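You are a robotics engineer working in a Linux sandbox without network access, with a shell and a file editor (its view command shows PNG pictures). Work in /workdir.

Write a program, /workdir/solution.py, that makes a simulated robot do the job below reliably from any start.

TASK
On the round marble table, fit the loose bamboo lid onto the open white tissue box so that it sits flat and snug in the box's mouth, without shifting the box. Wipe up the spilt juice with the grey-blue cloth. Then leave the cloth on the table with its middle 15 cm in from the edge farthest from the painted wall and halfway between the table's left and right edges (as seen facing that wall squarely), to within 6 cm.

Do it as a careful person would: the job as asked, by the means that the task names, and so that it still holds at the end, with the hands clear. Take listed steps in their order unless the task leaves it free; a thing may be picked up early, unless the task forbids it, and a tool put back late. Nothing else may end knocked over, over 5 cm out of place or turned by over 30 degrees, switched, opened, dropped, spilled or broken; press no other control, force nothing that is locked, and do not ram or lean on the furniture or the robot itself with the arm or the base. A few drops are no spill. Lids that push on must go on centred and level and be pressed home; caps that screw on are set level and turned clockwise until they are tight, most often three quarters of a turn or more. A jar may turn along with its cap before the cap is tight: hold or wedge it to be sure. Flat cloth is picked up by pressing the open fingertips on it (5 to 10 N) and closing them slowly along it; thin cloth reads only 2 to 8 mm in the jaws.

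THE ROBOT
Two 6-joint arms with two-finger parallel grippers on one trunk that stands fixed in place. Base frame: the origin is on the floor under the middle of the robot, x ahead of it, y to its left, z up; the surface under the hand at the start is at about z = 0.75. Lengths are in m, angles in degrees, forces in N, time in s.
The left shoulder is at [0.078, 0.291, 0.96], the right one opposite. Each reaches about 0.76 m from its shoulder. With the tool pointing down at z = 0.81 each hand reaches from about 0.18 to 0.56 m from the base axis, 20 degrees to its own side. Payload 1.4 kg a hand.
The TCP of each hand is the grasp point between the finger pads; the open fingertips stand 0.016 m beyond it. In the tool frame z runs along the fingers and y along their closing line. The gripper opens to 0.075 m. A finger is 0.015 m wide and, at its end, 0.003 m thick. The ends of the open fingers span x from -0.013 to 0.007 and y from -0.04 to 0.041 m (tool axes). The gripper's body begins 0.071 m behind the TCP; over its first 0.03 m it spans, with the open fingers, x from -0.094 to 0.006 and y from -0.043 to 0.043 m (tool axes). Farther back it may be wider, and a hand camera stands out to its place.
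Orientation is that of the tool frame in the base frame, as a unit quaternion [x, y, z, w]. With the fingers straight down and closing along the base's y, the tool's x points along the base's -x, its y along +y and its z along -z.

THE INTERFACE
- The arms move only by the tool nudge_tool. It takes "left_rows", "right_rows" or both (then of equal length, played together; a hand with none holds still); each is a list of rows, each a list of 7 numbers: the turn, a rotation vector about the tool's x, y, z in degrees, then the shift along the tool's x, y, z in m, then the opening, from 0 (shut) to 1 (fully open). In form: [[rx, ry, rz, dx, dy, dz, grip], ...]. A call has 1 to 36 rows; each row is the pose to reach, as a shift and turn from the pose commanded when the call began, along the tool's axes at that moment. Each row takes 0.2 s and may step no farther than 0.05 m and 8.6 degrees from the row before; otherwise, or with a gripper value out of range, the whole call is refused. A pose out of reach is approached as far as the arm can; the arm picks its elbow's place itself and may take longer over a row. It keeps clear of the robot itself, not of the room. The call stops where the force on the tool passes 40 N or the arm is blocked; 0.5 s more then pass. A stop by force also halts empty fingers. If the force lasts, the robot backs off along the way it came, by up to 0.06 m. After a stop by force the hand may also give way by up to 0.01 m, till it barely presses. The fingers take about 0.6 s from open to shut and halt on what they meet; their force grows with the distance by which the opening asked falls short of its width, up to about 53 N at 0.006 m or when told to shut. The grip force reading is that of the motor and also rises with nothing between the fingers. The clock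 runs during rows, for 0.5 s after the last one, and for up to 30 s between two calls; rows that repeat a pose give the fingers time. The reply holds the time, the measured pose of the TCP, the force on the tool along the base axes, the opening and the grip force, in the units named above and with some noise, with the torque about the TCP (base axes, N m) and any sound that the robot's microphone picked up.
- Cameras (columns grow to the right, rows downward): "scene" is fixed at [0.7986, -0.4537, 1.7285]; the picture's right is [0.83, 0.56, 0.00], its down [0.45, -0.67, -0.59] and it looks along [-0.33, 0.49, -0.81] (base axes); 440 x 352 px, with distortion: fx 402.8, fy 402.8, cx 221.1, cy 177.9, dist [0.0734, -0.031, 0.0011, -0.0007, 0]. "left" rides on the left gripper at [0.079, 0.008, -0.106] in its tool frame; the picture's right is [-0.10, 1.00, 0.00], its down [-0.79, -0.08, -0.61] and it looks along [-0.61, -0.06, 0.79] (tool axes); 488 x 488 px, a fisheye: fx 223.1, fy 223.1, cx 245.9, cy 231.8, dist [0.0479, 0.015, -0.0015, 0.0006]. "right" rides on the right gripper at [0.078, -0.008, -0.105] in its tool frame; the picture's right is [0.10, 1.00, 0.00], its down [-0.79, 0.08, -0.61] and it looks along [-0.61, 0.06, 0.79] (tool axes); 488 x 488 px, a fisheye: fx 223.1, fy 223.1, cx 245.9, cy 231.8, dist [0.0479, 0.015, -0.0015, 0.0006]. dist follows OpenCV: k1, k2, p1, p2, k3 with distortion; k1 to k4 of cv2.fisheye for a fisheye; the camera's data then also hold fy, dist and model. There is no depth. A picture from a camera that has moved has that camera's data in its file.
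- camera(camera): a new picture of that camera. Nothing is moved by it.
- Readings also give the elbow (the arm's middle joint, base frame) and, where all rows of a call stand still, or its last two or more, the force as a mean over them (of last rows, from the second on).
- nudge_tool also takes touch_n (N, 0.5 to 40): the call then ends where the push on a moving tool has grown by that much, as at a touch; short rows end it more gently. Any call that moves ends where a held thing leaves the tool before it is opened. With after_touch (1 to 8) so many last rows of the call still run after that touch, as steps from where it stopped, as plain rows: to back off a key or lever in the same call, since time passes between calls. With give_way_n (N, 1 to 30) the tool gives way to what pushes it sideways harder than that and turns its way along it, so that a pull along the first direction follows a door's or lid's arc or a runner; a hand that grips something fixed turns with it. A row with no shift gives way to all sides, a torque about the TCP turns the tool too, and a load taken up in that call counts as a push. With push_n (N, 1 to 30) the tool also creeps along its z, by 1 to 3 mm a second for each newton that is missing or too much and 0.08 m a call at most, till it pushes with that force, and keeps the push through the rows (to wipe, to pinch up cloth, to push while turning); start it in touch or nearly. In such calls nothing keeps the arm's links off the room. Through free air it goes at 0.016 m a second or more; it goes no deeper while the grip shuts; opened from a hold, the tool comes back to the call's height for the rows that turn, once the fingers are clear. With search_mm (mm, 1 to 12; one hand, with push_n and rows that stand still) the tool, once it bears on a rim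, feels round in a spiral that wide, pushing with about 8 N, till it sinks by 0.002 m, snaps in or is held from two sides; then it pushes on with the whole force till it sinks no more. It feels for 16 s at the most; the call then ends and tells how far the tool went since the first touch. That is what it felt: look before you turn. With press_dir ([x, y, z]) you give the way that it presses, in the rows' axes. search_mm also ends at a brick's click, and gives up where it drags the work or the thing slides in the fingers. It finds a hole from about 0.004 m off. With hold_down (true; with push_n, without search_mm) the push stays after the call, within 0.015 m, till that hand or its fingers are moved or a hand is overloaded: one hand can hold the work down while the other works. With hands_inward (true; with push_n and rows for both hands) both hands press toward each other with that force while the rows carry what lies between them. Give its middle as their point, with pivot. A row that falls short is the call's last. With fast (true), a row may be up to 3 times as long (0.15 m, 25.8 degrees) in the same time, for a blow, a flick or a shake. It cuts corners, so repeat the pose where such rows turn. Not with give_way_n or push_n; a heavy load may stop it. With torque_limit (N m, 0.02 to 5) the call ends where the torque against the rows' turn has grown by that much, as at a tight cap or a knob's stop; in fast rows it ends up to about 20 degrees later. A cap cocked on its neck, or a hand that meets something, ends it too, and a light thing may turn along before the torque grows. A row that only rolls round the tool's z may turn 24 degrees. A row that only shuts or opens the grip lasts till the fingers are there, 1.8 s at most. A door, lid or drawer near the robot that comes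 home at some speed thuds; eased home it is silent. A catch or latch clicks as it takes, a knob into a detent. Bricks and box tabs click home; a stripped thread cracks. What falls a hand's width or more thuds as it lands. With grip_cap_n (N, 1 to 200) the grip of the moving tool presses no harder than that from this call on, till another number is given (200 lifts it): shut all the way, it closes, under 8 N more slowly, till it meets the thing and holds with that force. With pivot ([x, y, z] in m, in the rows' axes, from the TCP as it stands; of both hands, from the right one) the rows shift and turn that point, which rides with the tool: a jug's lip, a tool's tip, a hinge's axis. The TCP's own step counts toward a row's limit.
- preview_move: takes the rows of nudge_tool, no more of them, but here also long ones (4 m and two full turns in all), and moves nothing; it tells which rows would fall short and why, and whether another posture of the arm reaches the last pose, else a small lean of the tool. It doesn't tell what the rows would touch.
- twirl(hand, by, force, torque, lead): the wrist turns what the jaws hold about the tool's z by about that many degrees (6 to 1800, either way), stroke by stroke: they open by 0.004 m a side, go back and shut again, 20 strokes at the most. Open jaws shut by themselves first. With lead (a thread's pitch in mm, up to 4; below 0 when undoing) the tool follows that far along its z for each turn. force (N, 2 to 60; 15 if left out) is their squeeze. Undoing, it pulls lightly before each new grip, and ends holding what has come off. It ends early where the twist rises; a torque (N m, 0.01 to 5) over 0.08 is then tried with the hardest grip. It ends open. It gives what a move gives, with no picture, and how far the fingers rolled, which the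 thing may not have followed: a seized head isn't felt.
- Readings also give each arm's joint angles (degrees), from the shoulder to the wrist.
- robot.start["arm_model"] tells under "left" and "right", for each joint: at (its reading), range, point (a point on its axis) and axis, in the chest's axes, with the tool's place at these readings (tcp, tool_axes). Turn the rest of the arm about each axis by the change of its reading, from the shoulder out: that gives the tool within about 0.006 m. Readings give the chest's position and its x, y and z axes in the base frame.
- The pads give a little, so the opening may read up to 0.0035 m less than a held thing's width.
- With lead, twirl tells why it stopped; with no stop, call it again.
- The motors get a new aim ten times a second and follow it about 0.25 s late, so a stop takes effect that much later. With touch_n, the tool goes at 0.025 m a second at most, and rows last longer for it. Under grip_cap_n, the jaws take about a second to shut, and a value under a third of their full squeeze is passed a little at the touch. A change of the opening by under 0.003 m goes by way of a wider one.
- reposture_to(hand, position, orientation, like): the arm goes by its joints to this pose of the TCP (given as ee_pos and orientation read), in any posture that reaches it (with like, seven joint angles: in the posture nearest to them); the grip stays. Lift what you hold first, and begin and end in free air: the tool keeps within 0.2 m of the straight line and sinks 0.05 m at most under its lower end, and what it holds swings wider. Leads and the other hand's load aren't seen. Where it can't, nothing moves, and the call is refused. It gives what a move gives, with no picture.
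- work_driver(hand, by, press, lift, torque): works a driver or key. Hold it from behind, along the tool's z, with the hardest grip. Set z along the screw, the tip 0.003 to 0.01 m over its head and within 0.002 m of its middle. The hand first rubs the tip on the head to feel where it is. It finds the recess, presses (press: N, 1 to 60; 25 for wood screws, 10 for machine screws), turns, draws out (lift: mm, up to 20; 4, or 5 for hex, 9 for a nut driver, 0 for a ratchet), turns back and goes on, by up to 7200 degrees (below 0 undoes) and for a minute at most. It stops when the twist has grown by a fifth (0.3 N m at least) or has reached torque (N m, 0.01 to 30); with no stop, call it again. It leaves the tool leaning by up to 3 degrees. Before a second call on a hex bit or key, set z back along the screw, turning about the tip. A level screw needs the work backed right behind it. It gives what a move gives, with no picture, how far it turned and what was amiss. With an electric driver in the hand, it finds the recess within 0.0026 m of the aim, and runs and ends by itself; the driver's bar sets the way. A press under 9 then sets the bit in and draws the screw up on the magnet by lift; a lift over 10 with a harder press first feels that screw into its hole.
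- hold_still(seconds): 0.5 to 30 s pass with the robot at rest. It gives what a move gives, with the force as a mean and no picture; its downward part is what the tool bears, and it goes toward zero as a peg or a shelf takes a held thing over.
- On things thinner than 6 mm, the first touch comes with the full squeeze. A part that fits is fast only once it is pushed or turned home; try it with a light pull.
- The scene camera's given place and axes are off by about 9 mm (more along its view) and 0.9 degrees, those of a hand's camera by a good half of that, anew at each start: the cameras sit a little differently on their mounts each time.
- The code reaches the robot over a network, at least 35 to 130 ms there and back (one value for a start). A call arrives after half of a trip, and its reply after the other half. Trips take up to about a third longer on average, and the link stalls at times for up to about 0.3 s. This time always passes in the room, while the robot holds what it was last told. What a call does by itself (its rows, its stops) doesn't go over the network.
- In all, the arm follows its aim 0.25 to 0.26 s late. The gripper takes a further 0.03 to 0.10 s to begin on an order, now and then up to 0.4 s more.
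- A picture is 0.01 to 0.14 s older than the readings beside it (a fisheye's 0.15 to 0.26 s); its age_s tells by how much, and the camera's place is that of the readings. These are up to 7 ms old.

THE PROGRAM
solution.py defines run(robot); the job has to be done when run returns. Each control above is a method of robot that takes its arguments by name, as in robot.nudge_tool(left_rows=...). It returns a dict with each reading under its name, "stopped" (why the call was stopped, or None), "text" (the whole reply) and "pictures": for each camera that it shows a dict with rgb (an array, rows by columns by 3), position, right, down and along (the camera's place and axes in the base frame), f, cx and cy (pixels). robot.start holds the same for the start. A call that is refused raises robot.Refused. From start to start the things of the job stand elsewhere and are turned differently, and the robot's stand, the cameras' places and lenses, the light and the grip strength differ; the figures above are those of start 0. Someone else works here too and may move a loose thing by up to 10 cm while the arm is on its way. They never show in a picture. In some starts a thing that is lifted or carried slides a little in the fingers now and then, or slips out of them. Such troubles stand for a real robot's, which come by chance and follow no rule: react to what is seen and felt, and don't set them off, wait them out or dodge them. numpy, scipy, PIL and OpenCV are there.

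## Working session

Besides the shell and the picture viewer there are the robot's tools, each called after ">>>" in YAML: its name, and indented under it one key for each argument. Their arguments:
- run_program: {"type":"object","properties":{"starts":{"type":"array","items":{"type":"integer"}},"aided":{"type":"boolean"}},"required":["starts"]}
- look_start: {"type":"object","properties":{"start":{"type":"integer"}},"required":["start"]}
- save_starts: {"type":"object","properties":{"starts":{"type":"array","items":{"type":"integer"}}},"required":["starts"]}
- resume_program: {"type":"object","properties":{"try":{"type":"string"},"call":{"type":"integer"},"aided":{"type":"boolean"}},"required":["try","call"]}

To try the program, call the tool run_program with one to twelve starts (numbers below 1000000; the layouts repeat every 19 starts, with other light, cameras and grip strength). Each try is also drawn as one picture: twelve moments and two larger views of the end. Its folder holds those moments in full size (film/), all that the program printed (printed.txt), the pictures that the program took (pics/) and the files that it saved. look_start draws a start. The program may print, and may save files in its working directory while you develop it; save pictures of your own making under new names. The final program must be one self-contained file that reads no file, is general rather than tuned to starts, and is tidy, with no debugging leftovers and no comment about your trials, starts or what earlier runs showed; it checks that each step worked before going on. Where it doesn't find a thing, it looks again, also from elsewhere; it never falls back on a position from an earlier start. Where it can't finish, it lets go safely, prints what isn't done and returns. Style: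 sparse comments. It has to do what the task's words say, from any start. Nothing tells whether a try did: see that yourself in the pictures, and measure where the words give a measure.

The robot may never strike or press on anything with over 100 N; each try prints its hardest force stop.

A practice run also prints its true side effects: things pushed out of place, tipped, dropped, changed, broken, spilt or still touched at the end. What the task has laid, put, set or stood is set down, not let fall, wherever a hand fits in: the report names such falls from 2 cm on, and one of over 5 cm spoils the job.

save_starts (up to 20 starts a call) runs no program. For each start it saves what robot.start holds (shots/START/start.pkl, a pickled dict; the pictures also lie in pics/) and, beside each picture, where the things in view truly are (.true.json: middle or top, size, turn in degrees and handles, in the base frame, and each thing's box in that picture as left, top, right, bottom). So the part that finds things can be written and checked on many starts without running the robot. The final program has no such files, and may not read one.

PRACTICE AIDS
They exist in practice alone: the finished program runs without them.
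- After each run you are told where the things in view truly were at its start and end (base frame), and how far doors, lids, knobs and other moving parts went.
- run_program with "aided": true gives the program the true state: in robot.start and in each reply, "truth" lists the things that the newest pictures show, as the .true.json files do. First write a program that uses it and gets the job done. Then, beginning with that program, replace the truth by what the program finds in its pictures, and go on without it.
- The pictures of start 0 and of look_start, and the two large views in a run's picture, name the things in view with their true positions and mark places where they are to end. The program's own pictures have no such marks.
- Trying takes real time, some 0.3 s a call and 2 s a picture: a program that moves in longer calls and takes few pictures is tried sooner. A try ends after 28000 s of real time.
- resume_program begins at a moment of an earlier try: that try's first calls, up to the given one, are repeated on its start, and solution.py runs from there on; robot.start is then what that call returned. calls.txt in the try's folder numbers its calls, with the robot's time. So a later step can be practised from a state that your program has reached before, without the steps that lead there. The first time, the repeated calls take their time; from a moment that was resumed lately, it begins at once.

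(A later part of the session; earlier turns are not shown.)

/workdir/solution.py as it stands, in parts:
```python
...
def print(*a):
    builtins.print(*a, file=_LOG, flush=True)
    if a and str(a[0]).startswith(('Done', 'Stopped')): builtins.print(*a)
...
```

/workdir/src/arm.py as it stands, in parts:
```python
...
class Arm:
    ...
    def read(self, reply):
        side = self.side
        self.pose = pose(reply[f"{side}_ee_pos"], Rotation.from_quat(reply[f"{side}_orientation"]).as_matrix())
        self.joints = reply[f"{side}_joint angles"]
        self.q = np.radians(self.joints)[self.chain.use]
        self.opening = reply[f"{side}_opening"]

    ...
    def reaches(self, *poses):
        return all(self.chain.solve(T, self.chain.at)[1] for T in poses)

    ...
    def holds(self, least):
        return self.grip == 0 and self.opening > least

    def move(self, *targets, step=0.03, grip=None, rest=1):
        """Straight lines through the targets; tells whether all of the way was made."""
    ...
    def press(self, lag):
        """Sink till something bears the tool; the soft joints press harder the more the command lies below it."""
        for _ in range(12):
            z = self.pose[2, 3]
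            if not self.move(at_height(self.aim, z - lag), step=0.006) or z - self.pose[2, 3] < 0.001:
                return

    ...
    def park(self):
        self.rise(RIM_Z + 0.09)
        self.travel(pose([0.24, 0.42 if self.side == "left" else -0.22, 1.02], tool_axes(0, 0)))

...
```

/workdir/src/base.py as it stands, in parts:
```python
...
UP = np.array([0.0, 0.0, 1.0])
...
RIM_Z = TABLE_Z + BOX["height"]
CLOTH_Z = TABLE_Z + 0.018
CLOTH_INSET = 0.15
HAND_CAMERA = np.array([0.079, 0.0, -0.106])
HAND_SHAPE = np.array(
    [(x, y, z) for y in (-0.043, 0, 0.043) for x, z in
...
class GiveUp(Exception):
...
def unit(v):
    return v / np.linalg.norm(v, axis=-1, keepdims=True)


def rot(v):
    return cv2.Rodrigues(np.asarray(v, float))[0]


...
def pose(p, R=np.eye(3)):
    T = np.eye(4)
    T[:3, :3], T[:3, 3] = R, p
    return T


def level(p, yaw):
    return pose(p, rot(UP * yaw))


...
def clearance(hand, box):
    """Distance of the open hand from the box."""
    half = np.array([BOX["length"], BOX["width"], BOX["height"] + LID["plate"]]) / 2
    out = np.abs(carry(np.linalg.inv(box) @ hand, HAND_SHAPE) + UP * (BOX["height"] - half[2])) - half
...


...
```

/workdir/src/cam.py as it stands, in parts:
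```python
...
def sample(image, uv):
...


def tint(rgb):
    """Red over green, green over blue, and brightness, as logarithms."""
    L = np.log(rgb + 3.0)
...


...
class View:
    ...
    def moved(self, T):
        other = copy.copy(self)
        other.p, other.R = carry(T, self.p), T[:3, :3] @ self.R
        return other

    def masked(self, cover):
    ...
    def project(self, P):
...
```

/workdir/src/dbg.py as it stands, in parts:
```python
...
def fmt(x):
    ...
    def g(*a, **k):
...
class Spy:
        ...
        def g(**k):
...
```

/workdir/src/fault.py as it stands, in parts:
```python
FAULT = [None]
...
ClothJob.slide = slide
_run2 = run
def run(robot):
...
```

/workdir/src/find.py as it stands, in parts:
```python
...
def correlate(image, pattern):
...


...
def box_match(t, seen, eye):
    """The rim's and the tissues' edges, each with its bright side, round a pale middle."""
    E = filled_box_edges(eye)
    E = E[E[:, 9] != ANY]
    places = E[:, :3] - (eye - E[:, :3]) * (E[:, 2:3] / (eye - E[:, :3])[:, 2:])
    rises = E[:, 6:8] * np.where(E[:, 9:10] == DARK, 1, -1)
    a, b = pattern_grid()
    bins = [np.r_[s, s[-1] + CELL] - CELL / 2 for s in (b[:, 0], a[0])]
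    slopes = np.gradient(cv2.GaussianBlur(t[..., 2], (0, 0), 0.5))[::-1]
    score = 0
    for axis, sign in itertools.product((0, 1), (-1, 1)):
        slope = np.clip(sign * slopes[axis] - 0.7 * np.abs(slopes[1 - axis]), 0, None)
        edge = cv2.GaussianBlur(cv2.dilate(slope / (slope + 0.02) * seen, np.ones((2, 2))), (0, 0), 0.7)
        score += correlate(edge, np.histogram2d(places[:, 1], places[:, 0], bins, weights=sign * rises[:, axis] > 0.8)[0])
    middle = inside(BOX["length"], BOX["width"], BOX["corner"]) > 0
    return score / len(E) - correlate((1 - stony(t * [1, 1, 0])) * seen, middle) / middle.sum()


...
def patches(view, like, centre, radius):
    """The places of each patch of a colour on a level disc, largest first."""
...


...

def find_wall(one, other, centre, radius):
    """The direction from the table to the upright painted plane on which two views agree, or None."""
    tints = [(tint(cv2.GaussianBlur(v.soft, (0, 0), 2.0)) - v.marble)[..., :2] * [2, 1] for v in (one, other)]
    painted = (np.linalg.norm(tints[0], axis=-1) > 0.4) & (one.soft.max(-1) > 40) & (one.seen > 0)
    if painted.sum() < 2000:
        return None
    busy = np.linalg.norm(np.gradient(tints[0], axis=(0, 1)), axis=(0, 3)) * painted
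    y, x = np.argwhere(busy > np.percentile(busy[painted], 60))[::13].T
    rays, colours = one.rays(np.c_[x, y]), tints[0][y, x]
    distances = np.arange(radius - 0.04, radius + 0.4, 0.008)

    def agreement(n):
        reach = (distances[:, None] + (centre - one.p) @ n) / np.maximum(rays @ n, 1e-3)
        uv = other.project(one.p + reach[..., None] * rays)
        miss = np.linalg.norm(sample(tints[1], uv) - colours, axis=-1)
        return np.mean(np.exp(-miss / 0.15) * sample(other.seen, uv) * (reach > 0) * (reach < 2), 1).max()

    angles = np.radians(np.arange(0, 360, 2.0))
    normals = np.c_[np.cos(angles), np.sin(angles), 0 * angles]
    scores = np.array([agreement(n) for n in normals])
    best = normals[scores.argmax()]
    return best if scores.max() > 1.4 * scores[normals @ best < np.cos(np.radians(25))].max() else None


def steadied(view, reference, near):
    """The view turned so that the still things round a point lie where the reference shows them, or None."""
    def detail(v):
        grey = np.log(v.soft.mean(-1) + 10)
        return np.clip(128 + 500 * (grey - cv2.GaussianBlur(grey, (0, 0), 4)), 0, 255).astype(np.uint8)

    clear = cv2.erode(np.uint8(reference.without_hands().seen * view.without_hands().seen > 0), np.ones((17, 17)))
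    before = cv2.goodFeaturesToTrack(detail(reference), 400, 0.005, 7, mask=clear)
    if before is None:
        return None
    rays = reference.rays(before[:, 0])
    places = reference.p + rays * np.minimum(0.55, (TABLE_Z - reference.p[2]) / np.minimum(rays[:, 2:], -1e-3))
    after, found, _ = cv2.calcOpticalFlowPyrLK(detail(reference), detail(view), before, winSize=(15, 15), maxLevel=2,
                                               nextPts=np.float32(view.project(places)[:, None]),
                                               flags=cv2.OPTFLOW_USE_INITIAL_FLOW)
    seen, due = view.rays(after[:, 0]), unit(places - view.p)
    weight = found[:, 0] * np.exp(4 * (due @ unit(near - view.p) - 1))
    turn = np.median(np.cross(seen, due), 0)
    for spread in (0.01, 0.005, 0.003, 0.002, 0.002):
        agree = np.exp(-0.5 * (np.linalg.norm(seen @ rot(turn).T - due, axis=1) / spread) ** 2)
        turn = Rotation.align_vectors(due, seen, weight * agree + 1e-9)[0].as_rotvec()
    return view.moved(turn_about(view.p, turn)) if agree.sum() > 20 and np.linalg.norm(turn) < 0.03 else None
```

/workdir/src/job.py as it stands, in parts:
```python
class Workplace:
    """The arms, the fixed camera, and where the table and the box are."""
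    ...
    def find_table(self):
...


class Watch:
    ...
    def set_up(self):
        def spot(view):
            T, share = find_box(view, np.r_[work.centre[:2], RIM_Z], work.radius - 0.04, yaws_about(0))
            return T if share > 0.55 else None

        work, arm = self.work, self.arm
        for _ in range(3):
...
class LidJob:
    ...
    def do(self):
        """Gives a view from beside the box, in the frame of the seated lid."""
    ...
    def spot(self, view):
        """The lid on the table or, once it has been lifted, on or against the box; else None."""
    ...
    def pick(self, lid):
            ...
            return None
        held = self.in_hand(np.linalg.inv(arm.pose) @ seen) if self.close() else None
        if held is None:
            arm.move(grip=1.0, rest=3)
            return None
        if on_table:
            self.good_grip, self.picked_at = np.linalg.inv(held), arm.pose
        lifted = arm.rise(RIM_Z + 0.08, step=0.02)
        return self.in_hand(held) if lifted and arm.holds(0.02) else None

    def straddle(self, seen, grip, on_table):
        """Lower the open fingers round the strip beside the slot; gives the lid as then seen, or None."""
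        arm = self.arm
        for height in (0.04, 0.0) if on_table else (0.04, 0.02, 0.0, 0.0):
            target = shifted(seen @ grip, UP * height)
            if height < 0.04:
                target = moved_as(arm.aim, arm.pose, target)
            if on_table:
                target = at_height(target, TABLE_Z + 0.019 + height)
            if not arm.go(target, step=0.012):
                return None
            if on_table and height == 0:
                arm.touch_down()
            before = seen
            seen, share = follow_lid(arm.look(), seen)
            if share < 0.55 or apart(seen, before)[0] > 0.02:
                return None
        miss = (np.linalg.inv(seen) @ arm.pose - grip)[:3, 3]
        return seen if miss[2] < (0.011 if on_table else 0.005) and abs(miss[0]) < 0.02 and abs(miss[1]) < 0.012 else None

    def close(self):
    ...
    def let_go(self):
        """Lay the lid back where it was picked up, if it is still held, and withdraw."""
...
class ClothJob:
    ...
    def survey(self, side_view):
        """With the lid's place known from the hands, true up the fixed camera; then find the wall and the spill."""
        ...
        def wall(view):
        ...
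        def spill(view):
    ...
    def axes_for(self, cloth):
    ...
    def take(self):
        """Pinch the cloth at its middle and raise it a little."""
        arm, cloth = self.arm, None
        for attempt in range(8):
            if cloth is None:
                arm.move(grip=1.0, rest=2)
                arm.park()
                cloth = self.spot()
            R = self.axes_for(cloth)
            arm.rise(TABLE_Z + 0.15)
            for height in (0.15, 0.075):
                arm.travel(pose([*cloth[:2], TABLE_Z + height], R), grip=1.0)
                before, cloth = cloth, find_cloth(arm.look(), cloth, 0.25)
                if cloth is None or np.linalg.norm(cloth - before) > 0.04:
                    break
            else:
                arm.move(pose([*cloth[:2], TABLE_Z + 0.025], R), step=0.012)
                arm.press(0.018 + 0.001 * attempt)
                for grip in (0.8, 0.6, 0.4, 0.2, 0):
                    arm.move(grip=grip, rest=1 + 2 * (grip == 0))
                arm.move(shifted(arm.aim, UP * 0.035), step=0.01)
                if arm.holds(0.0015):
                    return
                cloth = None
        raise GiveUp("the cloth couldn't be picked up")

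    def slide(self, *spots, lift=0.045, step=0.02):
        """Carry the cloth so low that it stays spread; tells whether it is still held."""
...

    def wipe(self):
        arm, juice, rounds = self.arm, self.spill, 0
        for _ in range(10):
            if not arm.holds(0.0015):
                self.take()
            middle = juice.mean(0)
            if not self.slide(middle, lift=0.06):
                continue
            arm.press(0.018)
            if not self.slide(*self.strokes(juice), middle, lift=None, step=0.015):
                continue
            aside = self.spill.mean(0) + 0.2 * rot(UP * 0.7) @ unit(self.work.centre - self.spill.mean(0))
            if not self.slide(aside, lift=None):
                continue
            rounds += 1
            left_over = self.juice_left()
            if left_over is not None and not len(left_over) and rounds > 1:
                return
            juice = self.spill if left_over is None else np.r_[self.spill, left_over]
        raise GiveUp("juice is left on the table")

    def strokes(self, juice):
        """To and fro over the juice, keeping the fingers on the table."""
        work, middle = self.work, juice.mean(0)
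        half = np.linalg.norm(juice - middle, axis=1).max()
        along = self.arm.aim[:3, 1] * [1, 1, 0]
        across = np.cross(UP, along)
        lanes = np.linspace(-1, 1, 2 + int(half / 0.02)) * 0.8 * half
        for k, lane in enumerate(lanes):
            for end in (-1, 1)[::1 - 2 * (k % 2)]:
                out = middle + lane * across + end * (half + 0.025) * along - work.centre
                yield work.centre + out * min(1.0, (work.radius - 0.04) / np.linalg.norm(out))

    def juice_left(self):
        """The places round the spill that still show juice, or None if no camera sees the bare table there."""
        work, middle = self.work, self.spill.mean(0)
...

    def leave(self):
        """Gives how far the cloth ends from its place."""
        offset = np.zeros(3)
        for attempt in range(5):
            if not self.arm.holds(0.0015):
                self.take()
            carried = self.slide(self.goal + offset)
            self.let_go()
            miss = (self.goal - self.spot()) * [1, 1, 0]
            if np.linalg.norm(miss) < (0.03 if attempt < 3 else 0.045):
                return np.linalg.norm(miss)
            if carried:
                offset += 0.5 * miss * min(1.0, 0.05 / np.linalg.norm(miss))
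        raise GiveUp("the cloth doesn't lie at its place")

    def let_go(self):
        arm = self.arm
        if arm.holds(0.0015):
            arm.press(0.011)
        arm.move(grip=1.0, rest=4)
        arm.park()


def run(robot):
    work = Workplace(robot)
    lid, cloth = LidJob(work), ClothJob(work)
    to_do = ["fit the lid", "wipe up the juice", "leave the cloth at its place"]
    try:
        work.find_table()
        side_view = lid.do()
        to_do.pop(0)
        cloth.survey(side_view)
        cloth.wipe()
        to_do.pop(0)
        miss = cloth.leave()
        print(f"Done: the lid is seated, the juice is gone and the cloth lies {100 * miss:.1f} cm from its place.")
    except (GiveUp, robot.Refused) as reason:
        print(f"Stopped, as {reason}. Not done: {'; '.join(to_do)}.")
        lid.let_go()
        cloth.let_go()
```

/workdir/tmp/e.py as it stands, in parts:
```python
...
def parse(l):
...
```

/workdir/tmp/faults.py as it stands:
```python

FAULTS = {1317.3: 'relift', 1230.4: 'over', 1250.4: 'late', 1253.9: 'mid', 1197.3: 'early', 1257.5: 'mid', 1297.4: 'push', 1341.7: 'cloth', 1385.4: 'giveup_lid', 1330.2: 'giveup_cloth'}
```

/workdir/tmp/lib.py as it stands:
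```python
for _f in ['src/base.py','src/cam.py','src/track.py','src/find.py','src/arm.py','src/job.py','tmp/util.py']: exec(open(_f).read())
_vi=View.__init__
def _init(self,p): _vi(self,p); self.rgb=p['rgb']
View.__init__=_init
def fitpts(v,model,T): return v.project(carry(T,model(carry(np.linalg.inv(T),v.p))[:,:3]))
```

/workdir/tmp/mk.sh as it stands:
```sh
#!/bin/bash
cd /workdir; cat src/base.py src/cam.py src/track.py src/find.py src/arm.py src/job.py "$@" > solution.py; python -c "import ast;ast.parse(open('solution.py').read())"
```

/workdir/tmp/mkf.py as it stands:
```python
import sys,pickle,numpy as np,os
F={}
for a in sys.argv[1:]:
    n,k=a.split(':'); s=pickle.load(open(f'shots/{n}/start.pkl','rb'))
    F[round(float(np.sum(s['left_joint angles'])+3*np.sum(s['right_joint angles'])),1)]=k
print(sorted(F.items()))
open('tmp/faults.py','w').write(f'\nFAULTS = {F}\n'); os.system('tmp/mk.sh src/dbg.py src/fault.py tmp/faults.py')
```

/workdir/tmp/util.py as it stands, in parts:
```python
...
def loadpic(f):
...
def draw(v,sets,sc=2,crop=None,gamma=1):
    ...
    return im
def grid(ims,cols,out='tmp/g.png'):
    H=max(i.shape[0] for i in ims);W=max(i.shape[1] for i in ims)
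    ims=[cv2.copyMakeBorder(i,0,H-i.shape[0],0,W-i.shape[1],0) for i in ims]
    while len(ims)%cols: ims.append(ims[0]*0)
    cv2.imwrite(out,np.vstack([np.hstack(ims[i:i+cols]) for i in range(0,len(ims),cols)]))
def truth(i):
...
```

```bash
cd /workdir; cp -r src tmp/src_021; python - <<'EOF'
def sub(f,a,b):
    s=open(f).read(); assert s.count(a)==1,(f,a,s.count(a)); open(f,'w').write(s.replace(a,b))
s=open('src/find.py').read()
old=s[s.index('def find_wall'):s.index('def steadied')]
sub('src/find.py',old,'''def find_wall(one, other, centre, radius):
    """The direction from the table to the upright painted plane on which two views agree, or None."""
    def paint(view):
        colour = (tint(cv2.GaussianBlur(view.soft, (0, 0), 2.0)) - view.marble)[..., :2] * [2, 1]
        detail = colour - cv2.GaussianBlur(colour, (0, 0), 8)
        return colour, detail / (np.linalg.norm(detail, axis=-1, keepdims=True) + 0.15)

    (colour, detail), (other_colour, other_detail) = paint(one), paint(other)
    painted = (np.linalg.norm(colour, axis=-1) > 0.4) & (one.soft.max(-1) > 40) & (one.seen > 0)
    if painted.sum() < 2000:
        return None
    busy = np.linalg.norm(np.gradient(colour, axis=(0, 1)), axis=(0, 3)) * painted
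    y, x = np.argwhere(busy > np.percentile(busy[painted], 60))[::13].T
    rays = one.rays(np.c_[x, y])
    distances = np.arange(radius - 0.04, radius + 0.4, 0.008)

    def agreement(n):
        reach = (distances[:, None] + (centre - one.p) @ n) / np.maximum(rays @ n, 1e-3)
        uv = other.project(one.p + reach[..., None] * rays)
        shown = sample(other.seen, uv) * (reach > 0) * (reach < 2)
        in_colour = np.exp(-np.linalg.norm(sample(other_colour, uv) - colour[y, x], axis=-1) / 0.15)
        in_detail = np.sum(sample(other_detail, uv) * detail[y, x], -1)
        return np.max(np.mean(in_colour * shown, 1) * np.mean(in_detail * shown, 1))

    angles = np.radians(np.arange(0, 360, 2.0))
    normals = np.c_[np.cos(angles), np.sin(angles), 0 * angles]
    scores = np.array([agreement(n) for n in normals])
    best = normals[scores.argmax()]
    rival = scores[normals @ best < np.cos(np.radians(25))].max()
    return best if scores.max() > max(2 * rival, 5e-4) else None


''')
sub('src/find.py','''        score += correlate(edge, np.histogram2d(places[:, 1], places[:, 0], bins, weights=sign * rises[:, axis] > 0.8)[0])
''','''        pattern = np.histogram2d(places[:, 1], places[:, 0], bins, weights=sign * rises[:, axis] > 0.8)[0]
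        score += correlate(edge, pattern)
''')
sub('src/cam.py','''        other = copy.copy(self)
        other.seen = self.seen * (cv2.dilate(cover.astype(np.uint8), np.ones((3, 3)), iterations=1 + self.fisheye) == 0)
''','''        other = copy.copy(self)
        cover = cv2.dilate(cover.astype(np.uint8), np.ones((3, 3)), iterations=1 + self.fisheye)
        other.seen = self.seen * (cover == 0)
''')
J='src/job.py'
sub(J,"return T if share > 0.55 else None\n\n        work, arm","return T if share > 0.5 else None\n\n        work, arm")
sub(J,'''        return seen if miss[2] < (0.011 if on_table else 0.005) and abs(miss[0]) < 0.02 and abs(miss[1]) < 0.012 else None
''','''        deep_enough = miss[2] < (0.011 if on_table else 0.005)
        return seen if deep_enough and abs(miss[0]) < 0.02 and abs(miss[1]) < 0.012 else None
''')
s=open(J).read()
old=s[s.index('    def wipe(self):'):s.index('    def strokes')]
sub(J,old,'''    def wipe(self):
        """Wipe twice, and again as long as juice shows."""
        arm, juice, rounds, doubts = self.arm, self.spill, 0, 0
        for _ in range(10):
            if not arm.holds(CLOTH_PINCH):
                self.take()
            middle = juice.mean(0)
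            if not self.slide(middle, lift=0.06):
                continue
            arm.press(0.018)
            if not self.slide(*self.strokes(juice), middle, lift=None, step=0.015):
                continue
            if not self.slide(self.aside(doubts), lift=None):
                continue
            rounds += 1
            left_over = self.juice_left()
            if left_over is None or len(left_over):
                doubts += 1
            elif rounds > 1:
                return
            juice = self.spill if left_over is None else np.r_[self.spill, left_over]
        raise GiveUp("the table wasn't seen to be clean")

    def aside(self, choice):
        """One of the places where the cloth is clear of the spill and of the box."""
        middle, R = self.spill.mean(0), self.arm.aim[:3, :3]
        inward = unit(self.work.centre - middle)
        hands = [pose(middle + far * rot(UP * turn) @ inward + UP * 0.02, R)
                 for far in (0.2, 0.15) for turn in (0.7, -0.7, 0.0)]
        free = [T[:3, 3] for T in hands if clearance(T, self.work.box) > 0.07 and self.arm.reaches(T)]
        if not free:
            raise GiveUp("there is no room beside the spill")
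        return free[choice % len(free)]

''')
s=open(J).read()
old=s[s.index('    def leave(self):'):]
sub(J,old,'''    def leave(self):
        """Gives how far the cloth ends from its place."""
        offset = np.zeros(3)
        for attempt in range(5):
            if not self.arm.holds(CLOTH_PINCH):
                self.take()
            carried = self.lay_down(self.goal + offset)
            miss = (self.goal - self.spot()) * [1, 1, 0]
            if np.linalg.norm(miss) < (0.03 if attempt < 3 else 0.045):
                return np.linalg.norm(miss)
            if carried:
                offset += 0.5 * miss * min(1.0, 0.05 / np.linalg.norm(miss))
        raise GiveUp("the cloth doesn't lie at its place")

    def lay_down(self, spot):
        """Lay the cloth there, if it is held, and withdraw; tells whether it got there."""
        arm = self.arm
        carried = arm.holds(CLOTH_PINCH) and self.slide(spot)
        if arm.holds(CLOTH_PINCH):
            arm.press(0.011)
        arm.move(grip=1.0, rest=4)
        arm.park()
        return carried


def run(robot):
    work = Workplace(robot)
    lid, cloth = LidJob(work), ClothJob(work)
    to_do = ["fit the lid", "wipe up the juice", "leave the cloth at its place"]
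    try:
        work.find_table()
        side_view = lid.do()
        to_do.pop(0)
        cloth.survey(side_view)
        cloth.wipe()
        to_do.pop(0)
        miss = cloth.leave()
        print(f"Done: the lid is seated, the juice is gone and the cloth lies {100 * miss:.1f} cm from its place.")
    except (GiveUp, robot.Refused) as reason:
        print(f"Stopped, as {reason}. Not done: {'; '.join(to_do)}.")
        lid.let_go()
        cloth.lay_down(cloth.goal)
''')
s=open(J).read().replace('holds(0.0015)','holds(CLOTH_PINCH)').replace('holds(0.02)','holds(LID_PINCH)'); open(J,'w').write(s)
sub('src/base.py','CLOTH_INSET = 0.15\n','CLOTH_INSET = 0.15\nLID_PINCH, CLOTH_PINCH = 0.02, 0.0015\n')
EOF
tmp/mk.sh; awk 'length>120{print FILENAME": "FNR": "length}' src/base.py src/cam.py src/track.py src/find.py src/arm.py src/job.py; python -m pyflakes solution.py 2>&1 | head; 
python - <<'EOF'
import ast,re
s=open('/workdir/solution.py').read()
for n in ast.walk(ast.parse(s)):
    if isinstance(n,(ast.FunctionDef,ast.ClassDef)) and len(re.findall(r'\b'+n.name+r'\b',s))<2: print('unused',n.name)
for n in re.findall(r'^([A-Z_]+) =',s,re.M):
    if len(re.findall(r'\b'+n+r'\b',s))<2: print('unused',n)
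EOF
cat > tmp/h5.py <<'EOF'
exec(open('tmp/lib.py').read())
import time
for d,sc,side,T,ce,r in pickle.load(open('tmp/wall.pkl','rb')):
    t=time.time(); n=find_wall(View(loadpic(sc)),View(loadpic(side)).moved(T),ce,r)
    print(d[5:],None if n is None else round(np.degrees(np.arctan2(n[1],n[0]))),'%.1fs'%(time.time()-t),end='; ',flush=True)
class R: pass
for n in range(19):
    r=R(); r.start=pickle.load(open(f'shots/{n}/start.pkl','rb')); t=truth(n)
    w=Workplace(r); b=t['tissue box']['centre']; w.box=level([b[0],b[1],RIM_Z],np.radians(-45)); w.centre=np.array(t['round marble table']['top']); w.radius=.4
    c=ClothJob(w); c.spill=(w.centre+[-.136,-.25,0])[None]; c.goal=w.centre+[-.179,-.179,0]
    w.right.aim=pose([0,0,0],c.axes_for(np.array(t['microfibre cloth']['centre'])))
    print('\n',n,[(c.aside(k)-w.centre)[:2].round(2).tolist() for k in range(5)],end='')
EOF
python tmp/h5.py
```

```text
python3.13: No module named pyflakes
unused run
017_start0 46 1.8s; 017_start1 46 2.6s; 017_start10 46 2.9s; 017_start12 44 2.5s; 017_start13 44 2.6s; 017_start2 46 3.1s; 017_start3 44 1.9s; 017_start4 44 1.5s; 017_start5 44 1.8s; 017_start7 44 1.6s; 017_start8 46 1.7s; 017_start9 44 3.4s; 018_start100 44 1.6s; 018_start101 46 3.0s; 018_start102 46 2.5s; 018_start103 44 1.7s; 018_start104 46 1.9s; 018_start105 46 3.3s; 018_start106 44 3.0s; 018_start14 44 1.8s; 018_start15 44 3.0s; 018_start16 44 1.6s; 018_start17 46 3.8s; 018_start18 48 1.8s; 
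 0 [[-0.18, -0.05], [-0.17, -0.1], [-0.18, -0.05], [-0.17, -0.1], [-0.18, -0.05]]
 1 [[-0.18, -0.05], [-0.17, -0.1], [-0.18, -0.05], [-0.17, -0.1], [-0.18, -0.05]]
 2 [[-0.18, -0.05], [-0.17, -0.1], [-0.18, -0.05], [-0.17, -0.1], [-0.18, -0.05]]
 3 [[-0.18, -0.05], [-0.17, -0.1], [0.0, -0.2], [-0.18, -0.05], [-0.17, -0.1]]
 4 [[-0.18, -0.05], [-0.17, -0.1], [0.0, -0.2], [-0.18, -0.05], [-0.17, -0.1]]
 5 [[-0.18, -0.05], [-0.17, -0.1], [-0.18, -0.05], [-0.17, -0.1], [-0.18, -0.05]]
 6 [[-0.18, -0.05], [-0.17, -0.1], [-0.18, -0.05], [-0.17, -0.1], [-0.18, -0.05]]
 7 [[-0.18, -0.05], [-0.17, -0.1], [-0.18, -0.05], [-0.17, -0.1], [-0.18, -0.05]]
 8 [[-0.18, -0.05], [-0.17, -0.1], [-0.18, -0.05], [-0.17, -0.1], [-0.18, -0.05]]
 9 [[-0.18, -0.05], [-0.17, -0.1], [-0.18, -0.05], [-0.17, -0.1], [-0.18, -0.05]]
 10 [[-0.18, -0.05], [-0.17, -0.1], [-0.18, -0.05], [-0.17, -0.1], [-0.18, -0.05]]
 11 [[-0.18, -0.05], [-0.17, -0.1], [-0.18, -0.05], [-0.17, -0.1], [-0.18, -0.05]]
 12 [[-0.18, -0.05], [-0.17, -0.1], [-0.18, -0.05], [-0.17, -0.1], [-0.18, -0.05]]
 13 [[-0.18, -0.05], [-0.17, -0.1], [-0.18, -0.05], [-0.17, -0.1], [-0.18, -0.05]]
 14 [[-0.18, -0.05], [-0.17, -0.1], [-0.18, -0.05], [-0.17, -0.1], [-0.18, -0.05]]
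 15 [[-0.18, -0.05], [-0.17, -0.1], [-0.18, -0.05], [-0.17, -0.1], [-0.18, -0.05]]
 16 [[-0.18, -0.05], [-0.17, -0.1], [-0.18, -0.05], [-0.17, -0.1], [-0.18, -0.05]]
 17 [[-0.18, -0.05], [-0.17, -0.1], [-0.18, -0.05], [-0.17, -0.1], [-0.18, -0.05]]
 18 [[-0.18, -0.05], [-0.17, -0.1], [0.0, -0.2], [-0.18, -0.05], [-0.17, -0.1]]
```

```bash
cd /workdir; python - <<'EOF'
s=open('src/fault.py').read()
s=s.replace("_run2 = run","""_search = Workplace.search
def search(self, what, find, arms):
    if FAULT[0] == 'blind_' + what.split()[-1] + ('2' if 'closed' in what else ''):
        def blind(view):
            r = find(view) if view.fisheye else None
            print('    FAULT blind', what, view.fisheye, fmt(r)); return r
        return _search(self, what, blind, arms)
    return _search(self, what, find, arms)
Workplace.search = search
_run2 = run""")
open('src/fault.py','w').write(s)
EOF
python tmp/mkf.py 3:blind_box 6:blind_box 5:blind_table 7:blind_cloth 8:blind_spill 9:blind_wall 12:blind_box2 17:giveup_cloth
```

```text
[(1162.1, 'blind_box'), (1197.3, 'blind_spill'), (1250.4, 'blind_table'), (1253.9, 'blind_cloth'), (1257.5, 'blind_wall'), (1317.3, 'blind_box'), (1330.2, 'giveup_cloth'), (1341.7, 'blind_box2')]
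```

>>> run_program:
  starts: [3,6,5,7,8,9,12,17]
  aided: true

```text
start 3: the program ran to its end; ended at 200 s after 118 calls; force stops 0; side effects: none; picture: runs/025_start3/film.png
truly, at the start (base frame, m): bamboo lid middle [0.409, 0.209, 0.756], turned 35.0 degrees; mouth top [0.595, 0.043, 0.827], turned -45.0 degrees; microfibre cloth middle [0.303, -0.054, 0.757], its own corners [[0.385, -0.127, 0.772], [0.407, -0.122, 0.753], [0.406, -0.123, 0.757], [0.381, -0.126, 0.757]], 26% lying open; round marble table top [0.533, -0.033, 0.75], turned -45.0 degrees; tissue middle [0.592, 0.04, 0.818], its own corners [[0.497, 0.076, 0.818], [0.629, -0.055, 0.818], [0.629, -0.055, 0.819], [0.497, 0.076, 0.819]], 55% lying open; tissue stack middle [0.595, 0.043, 0.786], turned -45.0 degrees; tissue box middle [0.595, 0.043, 0.791], turned -45.0 degrees
truly, at the end (base frame, m): bamboo lid middle [0.595, 0.043, 0.834], turned -44.0 degrees; mouth top [0.594, 0.043, 0.827], turned -45.0 degrees; microfibre cloth middle [0.357, -0.193, 0.765], its own corners [[0.425, -0.171, 0.751], [0.436, -0.145, 0.751], [0.438, -0.158, 0.751], [0.413, -0.167, 0.753]], 17% lying open; round marble table top [0.533, -0.033, 0.75], turned -45.0 degrees
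Done: the lid is seated, the juice is gone and the cloth lies 2.1 cm from its place.

start 6: the program ran to its end; ended at 221 s after 106 calls; force stops 0; side effects: none; picture: runs/025_start6/film.png
truly, at the start (base frame, m): bamboo lid middle [0.513, 0.217, 0.756], turned -142.0 degrees; mouth top [0.665, 0.043, 0.827], turned -45.0 degrees; microfibre cloth middle [0.373, -0.054, 0.757], its own corners [[0.456, -0.127, 0.772], [0.478, -0.122, 0.753], [0.477, -0.123, 0.757], [0.451, -0.126, 0.757]], 26% lying open; round marble table top [0.603, -0.033, 0.75], turned -45.0 degrees
truly, at the end (base frame, m): bamboo lid middle [0.664, 0.042, 0.834], turned 135.0 degrees; mouth top [0.665, 0.043, 0.827], turned -45.0 degrees; microfibre cloth middle [0.43, -0.211, 0.767], its own corners [[0.498, -0.2, 0.751], [0.504, -0.159, 0.753], [0.502, -0.166, 0.751], [0.485, -0.188, 0.751]], 17% lying open; round marble table top [0.603, -0.033, 0.75], turned -45.0 degrees
Done: the lid is seated, the juice is gone and the cloth lies 0.4 cm from its place.

start 5: the program ran to its end; ended at 123 s after 84 calls; force stops 0; side effects: none; picture: runs/025_start5/film.png
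truly, at the start (base frame, m): bamboo lid middle [0.464, 0.3, 0.756], turned 44.0 degrees; mouth top [0.63, 0.078, 0.827], turned -45.0 degrees; microfibre cloth middle [0.338, -0.019, 0.757], its own corners [[0.42, -0.092, 0.772], [0.443, -0.087, 0.753], [0.441, -0.088, 0.757], [0.416, -0.091, 0.757]], 26% lying open; round marble table top [0.568, 0.003, 0.75], turned -45.0 degrees
truly, at the end (base frame, m): bamboo lid middle [0.631, 0.078, 0.834], turned -44.0 degrees; mouth top [0.63, 0.078, 0.827], turned -45.0 degrees; microfibre cloth middle [0.338, -0.019, 0.757], its own corners [[0.42, -0.092, 0.772], [0.443, -0.087, 0.753], [0.441, -0.088, 0.757], [0.416, -0.091, 0.757]], 26% lying open; round marble table top [0.568, 0.003, 0.75], turned -45.0 degrees
Stopped, as the cloth can't be reached where it lies. Not done: wipe up the juice; leave the cloth at its place.

start 7: the program ran to its end; ended at 168 s after 110 calls; force stops 0; side effects: none; picture: runs/025_start7/film.png
truly, at the start (base frame, m): bamboo lid middle [0.479, 0.31, 0.756], turned 42.0 degrees; mouth top [0.595, 0.113, 0.827], turned -45.0 degrees; microfibre cloth middle [0.303, 0.016, 0.757], its own corners [[0.385, -0.057, 0.772], [0.407, -0.052, 0.753], [0.406, -0.053, 0.757], [0.381, -0.056, 0.757]], 26% lying open; round marble table top [0.533, 0.038, 0.75], turned -45.0 degrees; tissue middle [0.592, 0.111, 0.818], its own corners [[0.497, 0.146, 0.818], [0.629, 0.016, 0.818], [0.629, 0.016, 0.819], [0.497, 0.146, 0.819]], 55% lying open
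truly, at the end (base frame, m): bamboo lid middle [0.596, 0.112, 0.834], turned -45.0 degrees; mouth top [0.595, 0.113, 0.827], turned -45.0 degrees; microfibre cloth middle [0.361, -0.126, 0.764], its own corners [[0.395, -0.093, 0.751], [0.408, -0.062, 0.751], [0.407, -0.069, 0.751], [0.392, -0.092, 0.752]], 19% lying open; round marble table top [0.533, 0.038, 0.75], turned -45.0 degrees; tissue middle [0.592, 0.111, 0.818], its own corners [[0.497, 0.146, 0.818], [0.629, 0.016, 0.818], [0.629, 0.016, 0.819], [0.497, 0.146, 0.819]], 55% lying open; tissue stack middle [0.595, 0.113, 0.786], turned -45.0 degrees; tissue box middle [0.595, 0.113, 0.791], turned -45.0 degrees
Done: the lid is seated, the juice is gone and the cloth lies 1.9 cm from its place.

start 8: the program ran to its end; ended at 105 s after 74 calls; force stops 0; side effects: none; picture: runs/025_start8/film.png
truly, at the start (base frame, m): bamboo lid middle [0.435, 0.236, 0.756], turned -49.0 degrees; mouth top [0.63, 0.078, 0.827], turned -45.0 degrees; microfibre cloth middle [0.338, -0.019, 0.757], its own corners [[0.42, -0.092, 0.772], [0.443, -0.087, 0.753], [0.441, -0.088, 0.757], [0.416, -0.091, 0.757]], 26% lying open; round marble table top [0.568, 0.003, 0.75], turned -45.0 degrees; tissue middle [0.628, 0.076, 0.818], its own corners [[0.532, 0.111, 0.818], [0.665, -0.019, 0.818], [0.665, -0.019, 0.819], [0.532, 0.111, 0.819]], 55% lying open
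truly, at the end (base frame, m): bamboo lid middle [0.63, 0.077, 0.834], turned -44.0 degrees; mouth top [0.63, 0.078, 0.827], turned -45.0 degrees; microfibre cloth middle [0.338, -0.019, 0.757], its own corners [[0.42, -0.092, 0.772], [0.443, -0.087, 0.753], [0.441, -0.088, 0.757], [0.416, -0.091, 0.757]], 26% lying open; round marble table top [0.568, 0.003, 0.75], turned -45.0 degrees
Stopped, as the cloth can't be reached where it lies. Not done: wipe up the juice; leave the cloth at its place.

start 9: the program ran to its end; ended at 166 s after 103 calls; force stops 0; side effects: none; picture: runs/025_start9/film.png
truly, at the start (base frame, m): bamboo lid middle [0.436, 0.321, 0.756], turned 122.0 degrees; mouth top [0.63, 0.148, 0.827], turned -45.0 degrees; microfibre cloth middle [0.338, 0.052, 0.757], its own corners [[0.42, -0.021, 0.772], [0.443, -0.016, 0.753], [0.441, -0.018, 0.757], [0.416, -0.021, 0.757]], 26% lying open; round marble table top [0.568, 0.073, 0.75], turned -45.0 degrees
truly, at the end (base frame, m): bamboo lid middle [0.631, 0.149, 0.834], turned 135.0 degrees; mouth top [0.63, 0.149, 0.827], turned -45.0 degrees; microfibre cloth middle [0.413, -0.111, 0.766], its own corners [[0.471, -0.085, 0.751], [0.499, -0.069, 0.752], [0.496, -0.075, 0.751], [0.471, -0.083, 0.753]], 16% lying open; round marble table top [0.568, 0.073, 0.75], turned -45.0 degrees
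Done: the lid is seated, the juice is gone and the cloth lies 1.6 cm from its place.

start 12: the program ran to its end; ended at 195 s after 127 calls; force stops 0; side effects: none; picture: runs/025_start12/film.png
truly, at the start (base frame, m): bamboo lid middle [0.45, 0.26, 0.756], turned 133.0 degrees; mouth top [0.63, 0.078, 0.827], turned -45.0 degrees; microfibre cloth middle [0.338, -0.019, 0.757], its own corners [[0.42, -0.092, 0.772], [0.443, -0.087, 0.753], [0.441, -0.088, 0.757], [0.416, -0.091, 0.757]], 26% lying open; round marble table top [0.568, 0.003, 0.75], turned -45.0 degrees; tissue middle [0.628, 0.076, 0.818], its own corners [[0.532, 0.111, 0.818], [0.665, -0.019, 0.818], [0.665, -0.019, 0.819], [0.532, 0.111, 0.819]], 55% lying open; tissue stack middle [0.63, 0.078, 0.786], turned -45.0 degrees; tissue box middle [0.63, 0.078, 0.791], turned -45.0 degrees
truly, at the end (base frame, m): bamboo lid middle [0.632, 0.078, 0.834], turned 135.0 degrees; mouth top [0.63, 0.078, 0.827], turned -45.0 degrees; microfibre cloth middle [0.396, -0.172, 0.766], its own corners [[0.454, -0.135, 0.751], [0.471, -0.116, 0.754], [0.47, -0.12, 0.751], [0.446, -0.133, 0.752]], 16% lying open; round marble table top [0.568, 0.003, 0.75], turned -45.0 degrees
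Done: the lid is seated, the juice is gone and the cloth lies 1.3 cm from its place.

start 17: the program ran to its end; ended at 115 s after 85 calls; force stops 0; side effects: none; picture: runs/025_start17/film.png
truly, at the start (base frame, m): bamboo lid middle [0.4, 0.277, 0.756], turned 33.0 degrees; mouth top [0.595, 0.113, 0.827], turned -45.0 degrees; microfibre cloth middle [0.303, 0.016, 0.757], its own corners [[0.385, -0.056, 0.772], [0.407, -0.051, 0.753], [0.406, -0.053, 0.757], [0.381, -0.056, 0.757]], 26% lying open; round marble table top [0.533, 0.038, 0.75], turned -45.0 degrees; tissue middle [0.592, 0.111, 0.818], its own corners [[0.497, 0.147, 0.818], [0.629, 0.016, 0.818], [0.629, 0.016, 0.819], [0.497, 0.147, 0.819]], 55% lying open; tissue stack middle [0.595, 0.113, 0.786], turned -45.0 degrees; tissue box middle [0.595, 0.113, 0.791], turned -45.0 degrees
truly, at the end (base frame, m): bamboo lid middle [0.595, 0.114, 0.834], turned -45.0 degrees; mouth top [0.595, 0.113, 0.827], turned -45.0 degrees; microfibre cloth middle [0.348, -0.158, 0.765], its own corners [[0.425, -0.194, 0.751], [0.436, -0.158, 0.752], [0.438, -0.174, 0.751], [0.417, -0.189, 0.753]], 19% lying open; round marble table top [0.533, 0.038, 0.75], turned -45.0 degrees
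Stopped, as of a test. Not done: wipe up the juice; leave the cloth at its place.
```

```bash
cd /workdir; for s in 3 6 5 7 8 9 12; do echo == $s; grep -E "FAULT|SURVEY|find_table|find_wall" runs/025_start$s/log.txt | cut -c1-220; done; tail -22 runs/025_start8/log.txt | cut -c1-200; ls runs/025_start8/pics | tail -12; ls runs/025_start5/pics | head -20
```

```text
== 3
    FAULT planned blind_box
    find_table ([ 0.5386 -0.0334  0.75  ], 0.396)
    FAULT blind the box False None
    FAULT blind the box False None
    FAULT blind the box True [587.7  45.5 821.9] yaw -42.49 tilt [1.06 0.45]
    find_table ([ 0.5311 -0.0369  0.75  ], 0.397)
    find_wall [0.7193 0.6947 0.    ]
    SURVEY box [597.4  43.6 832. ] yaw -42.10 tilt [ 0. -0.] centre [ 0.5311 -0.0369  0.75  ] 0.3965134447128782 goal [ 0.3538 -0.2081  0.75  ] spill n=686 [ 0.391 -0.281  0.75 ]
== 6
    FAULT planned blind_box
    find_table ([ 0.5983 -0.0329  0.75  ], 0.401)
    FAULT blind the box False None
    FAULT blind the box False None
    FAULT blind the box True None
    FAULT blind the box True None
    FAULT blind the box True [663.4  47.1 838.9] yaw -42.33 tilt [-0.21  0.92]
    find_table ([ 0.6031 -0.0374  0.75  ], 0.399)
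    find_wall [0.6947 0.7193 0.    ]
    SURVEY box [664.5  40.5 832. ] yaw -42.86 tilt [ 0. -0.] centre [ 0.6031 -0.0374  0.75  ] 0.39908625135876985 goal [ 0.4301 -0.2165  0.75  ] spill n=670 [ 0.474 -0.291  0.75 ]
== 5
    FAULT planned blind_table
    FAULT blind the table False None
    FAULT blind the table False None
    find_table ([0.6144 0.0627 0.75  ], 0.454)
    FAULT blind the table True ([0.6144 0.0627 0.75  ], 0.454)
    FAULT blind the table False None
    FAULT blind the table False None
    find_table ([0.6257 0.0367 0.75  ], 0.428)
    FAULT blind the table True ([0.6257 0.0367 0.75  ], 0.428)
    find_wall [0.6428 0.766  0.    ]
    SURVEY box [627.3  86.2 832. ] yaw -44.38 tilt [ 0. -0.] centre [0.6257 0.0367 0.75  ] 0.4283473005640808 goal [ 0.4468 -0.1766  0.75  ] spill n=2060 [0.995 0.015 0.75 ]
== 7
    FAULT planned blind_cloth
    find_table ([0.5393 0.0491 0.75  ], 0.399)
    find_table ([0.5484 0.0374 0.75  ], 0.396)
    find_wall [0.7193 0.6947 0.    ]
    SURVEY box [607.9 115.7 832. ] yaw -47.88 tilt [ 0. -0.] centre [0.5484 0.0374 0.75  ] 0.39579796966697517 goal [ 0.3716 -0.1333  0.75  ] spill n=679 [ 0.41  -0.211  0.75 ]
    FAULT blind the cloth False None
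    FAULT blind the cloth False None
    FAULT blind the cloth True [0.3296 0.0259 0.768 ]
    FAULT blind the cloth False None
    FAULT blind the cloth False None
    FAULT blind the cloth True [ 0.3741 -0.115   0.768 ]
== 8
    FAULT planned blind_spill
    find_table ([ 0.5928 -0.007   0.75  ], 0.394)
    find_table ([ 0.5621 -0.0005  0.75  ], 0.397)
    find_wall [0.7193 0.6947 0.    ]
    FAULT blind the spill False None
    FAULT blind the spill False None
    FAULT blind the spill True n=730 [ 0.914 -0.05   0.75 ]
    SURVEY box [627.5  74.7 832. ] yaw -41.90 tilt [0. 0.] centre [ 0.5621 -0.0005  0.75  ] 0.3969600979452251 goal [ 0.3844 -0.172   0.75  ] spill n=730 [ 0.914 -0.05   0.75 ]
== 9
    FAULT planned blind_wall
    find_table ([0.5493 0.0864 0.75  ], 0.399)
    find_table ([0.5618 0.0734 0.75  ], 0.395)
    FAULT blind the painted wall False None
    FAULT blind the painted wall False None
    find_wall [0.6157 0.788  0.    ]
    FAULT blind the painted wall True [0.6157 0.788  0.    ]
    SURVEY box [624.  150.8 832. ] yaw -42.64 tilt [ 0. -0.] centre [0.5618 0.0734 0.75  ] 0.3950676196600685 goal [ 0.4109 -0.1197  0.75  ] spill n=663 [ 0.427 -0.174  0.75 ]
== 12
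    FAULT planned blind_box2
    find_table ([0.5922 0.0088 0.75  ], 0.401)
    FAULT blind the closed box False None
    FAULT blind the closed box False None
    FAULT blind the closed box True (view, [626.2  75.6 832.6] yaw -44.39 tilt [ 2.8 -0.4])
    find_table ([0.592  0.0095 0.75  ], 0.401)
    find_wall [0.7193 0.6947 0.    ]
    SURVEY box [629.6  79.  832. ] yaw -44.43 tilt [ 0. -0.] centre [0.592  0.0095 0.75  ] 0.4009215095004568 goal [ 0.4115 -0.1648  0.75  ] spill n=678 [ 0.453 -0.242  0.75 ]
    find_lid ([628.  74. 840.] yaw -44.47 tilt [-0.  0.], 0.969)
    find_wall [0.7193 0.6947 0.    ]
#63 look scene micro [0.338, -0.019, 0.757] yNone tNone 0.778
    FAULT blind the spill False None
#64 t93 n r [ 0.2414 -0.2175  1.0211] F [2.14, 1.54, 2.02] op 0.0  
#65 t94 n l [0.2409 0.4179 1.0187] F [1.56, -0.15, -0.49] op 0.0617  
#66 look scene micro [0.338, -0.019, 0.757] yNone tNone 0.778
    FAULT blind the spill False None
#67 t96 n r [ 0.396  -0.2014  1.0193] F [-6.9, -0.6, -4.6] op 0.0  
#68 look right micro [0.338, -0.019, 0.757] yNone tNone 0.778
    find_lid ([609.   82.6 822.5] yaw -41.68 tilt [3.16 1.83], 0.810)
    FAULT blind the spill True n=730 [ 0.914 -0.05   0.75 ]
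    SURVEY box [627.5  74.7 832. ] yaw -41.90 tilt [0. 0.] centre [ 0.5621 -0.0005  0.75  ] 0.3969600979452251 goal [ 0.3844 -0.172   0.75  ] spill n=730 [ 0.914 -0.05   0.75 ]
#69 t99 n r [ 0.397  -0.2009  1.0191] F [-3.97, -0.89, -2.56] op 0.0747  
#70 t101 n r [ 0.2426 -0.2212  1.0183] F [5.5, 1.0, 2.0] op 0.0747  
#71 look scene micro [0.338, -0.019, 0.757] yNone tNone 0.778
    find_cloth [ 0.3444 -0.0276  0.768 ]
Stopped, as the cloth can't be reached where it lies. Not done: wipe up the juice; leave the cloth at its place.
#72 t102 n l [0.2408 0.418  1.0189] F [1.81, 0.09, 0.0] op 0.0617  
#73 t104 n r [ 0.2424 -0.221   1.0182] F [2.76, -0.18, 1.73] op 0.0747  
#74 t105 n r [ 0.2423 -0.221   1.0182] F [2.61, -0.02, 1.42] op 0.0747  
END
075_scene.json
075_scene.png
076_scene.json
076_scene.png
077_scene.json
077_scene.png
080_scene.json
080_scene.png
082_right.json
082_right.png
086_scene.json
086_scene.png
000_left.json
000_left.png
000_right.json
000_right.png
000_scene.json
000_scene.png
001_scene.json
001_scene.png
004_scene.json
004_scene.png
006_right.json
006_right.png
007_scene.json
007_scene.png
012_right.json
012_right.png
016_right.json
016_right.png
017_right.json
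017_right.png
```

```bash
cd /workdir; cat > tmp/i.py <<'EOF'
exec(open('tmp/lib.py').read())
v=View(loadpic('runs/025_start8/pics/082_right.png')); c=np.array([0.5621,-0.0005,0.75])
P=patches(v,juice_like,c,.382); a=np.linspace(0,6.28,200); ring=c+.397*np.c_[np.cos(a),np.sin(a),0*a]
print([(len(p),p.mean(0).round(2)) for p in P[:4]])
cv2.imwrite('tmp/g.png',draw(v,[(v.project(P[0]),(0,0,255)),(v.project(ring),(0,255,0))],2,gamma=.7))
EOF
python tmp/i.py
```

```text
[(5345, array([0.69, 0.18, 0.75])), (731, array([ 0.91, -0.05,  0.75])), (680, array([ 0.42, -0.26,  0.75])), (246, array([0.88, 0.14, 0.75]))]
```

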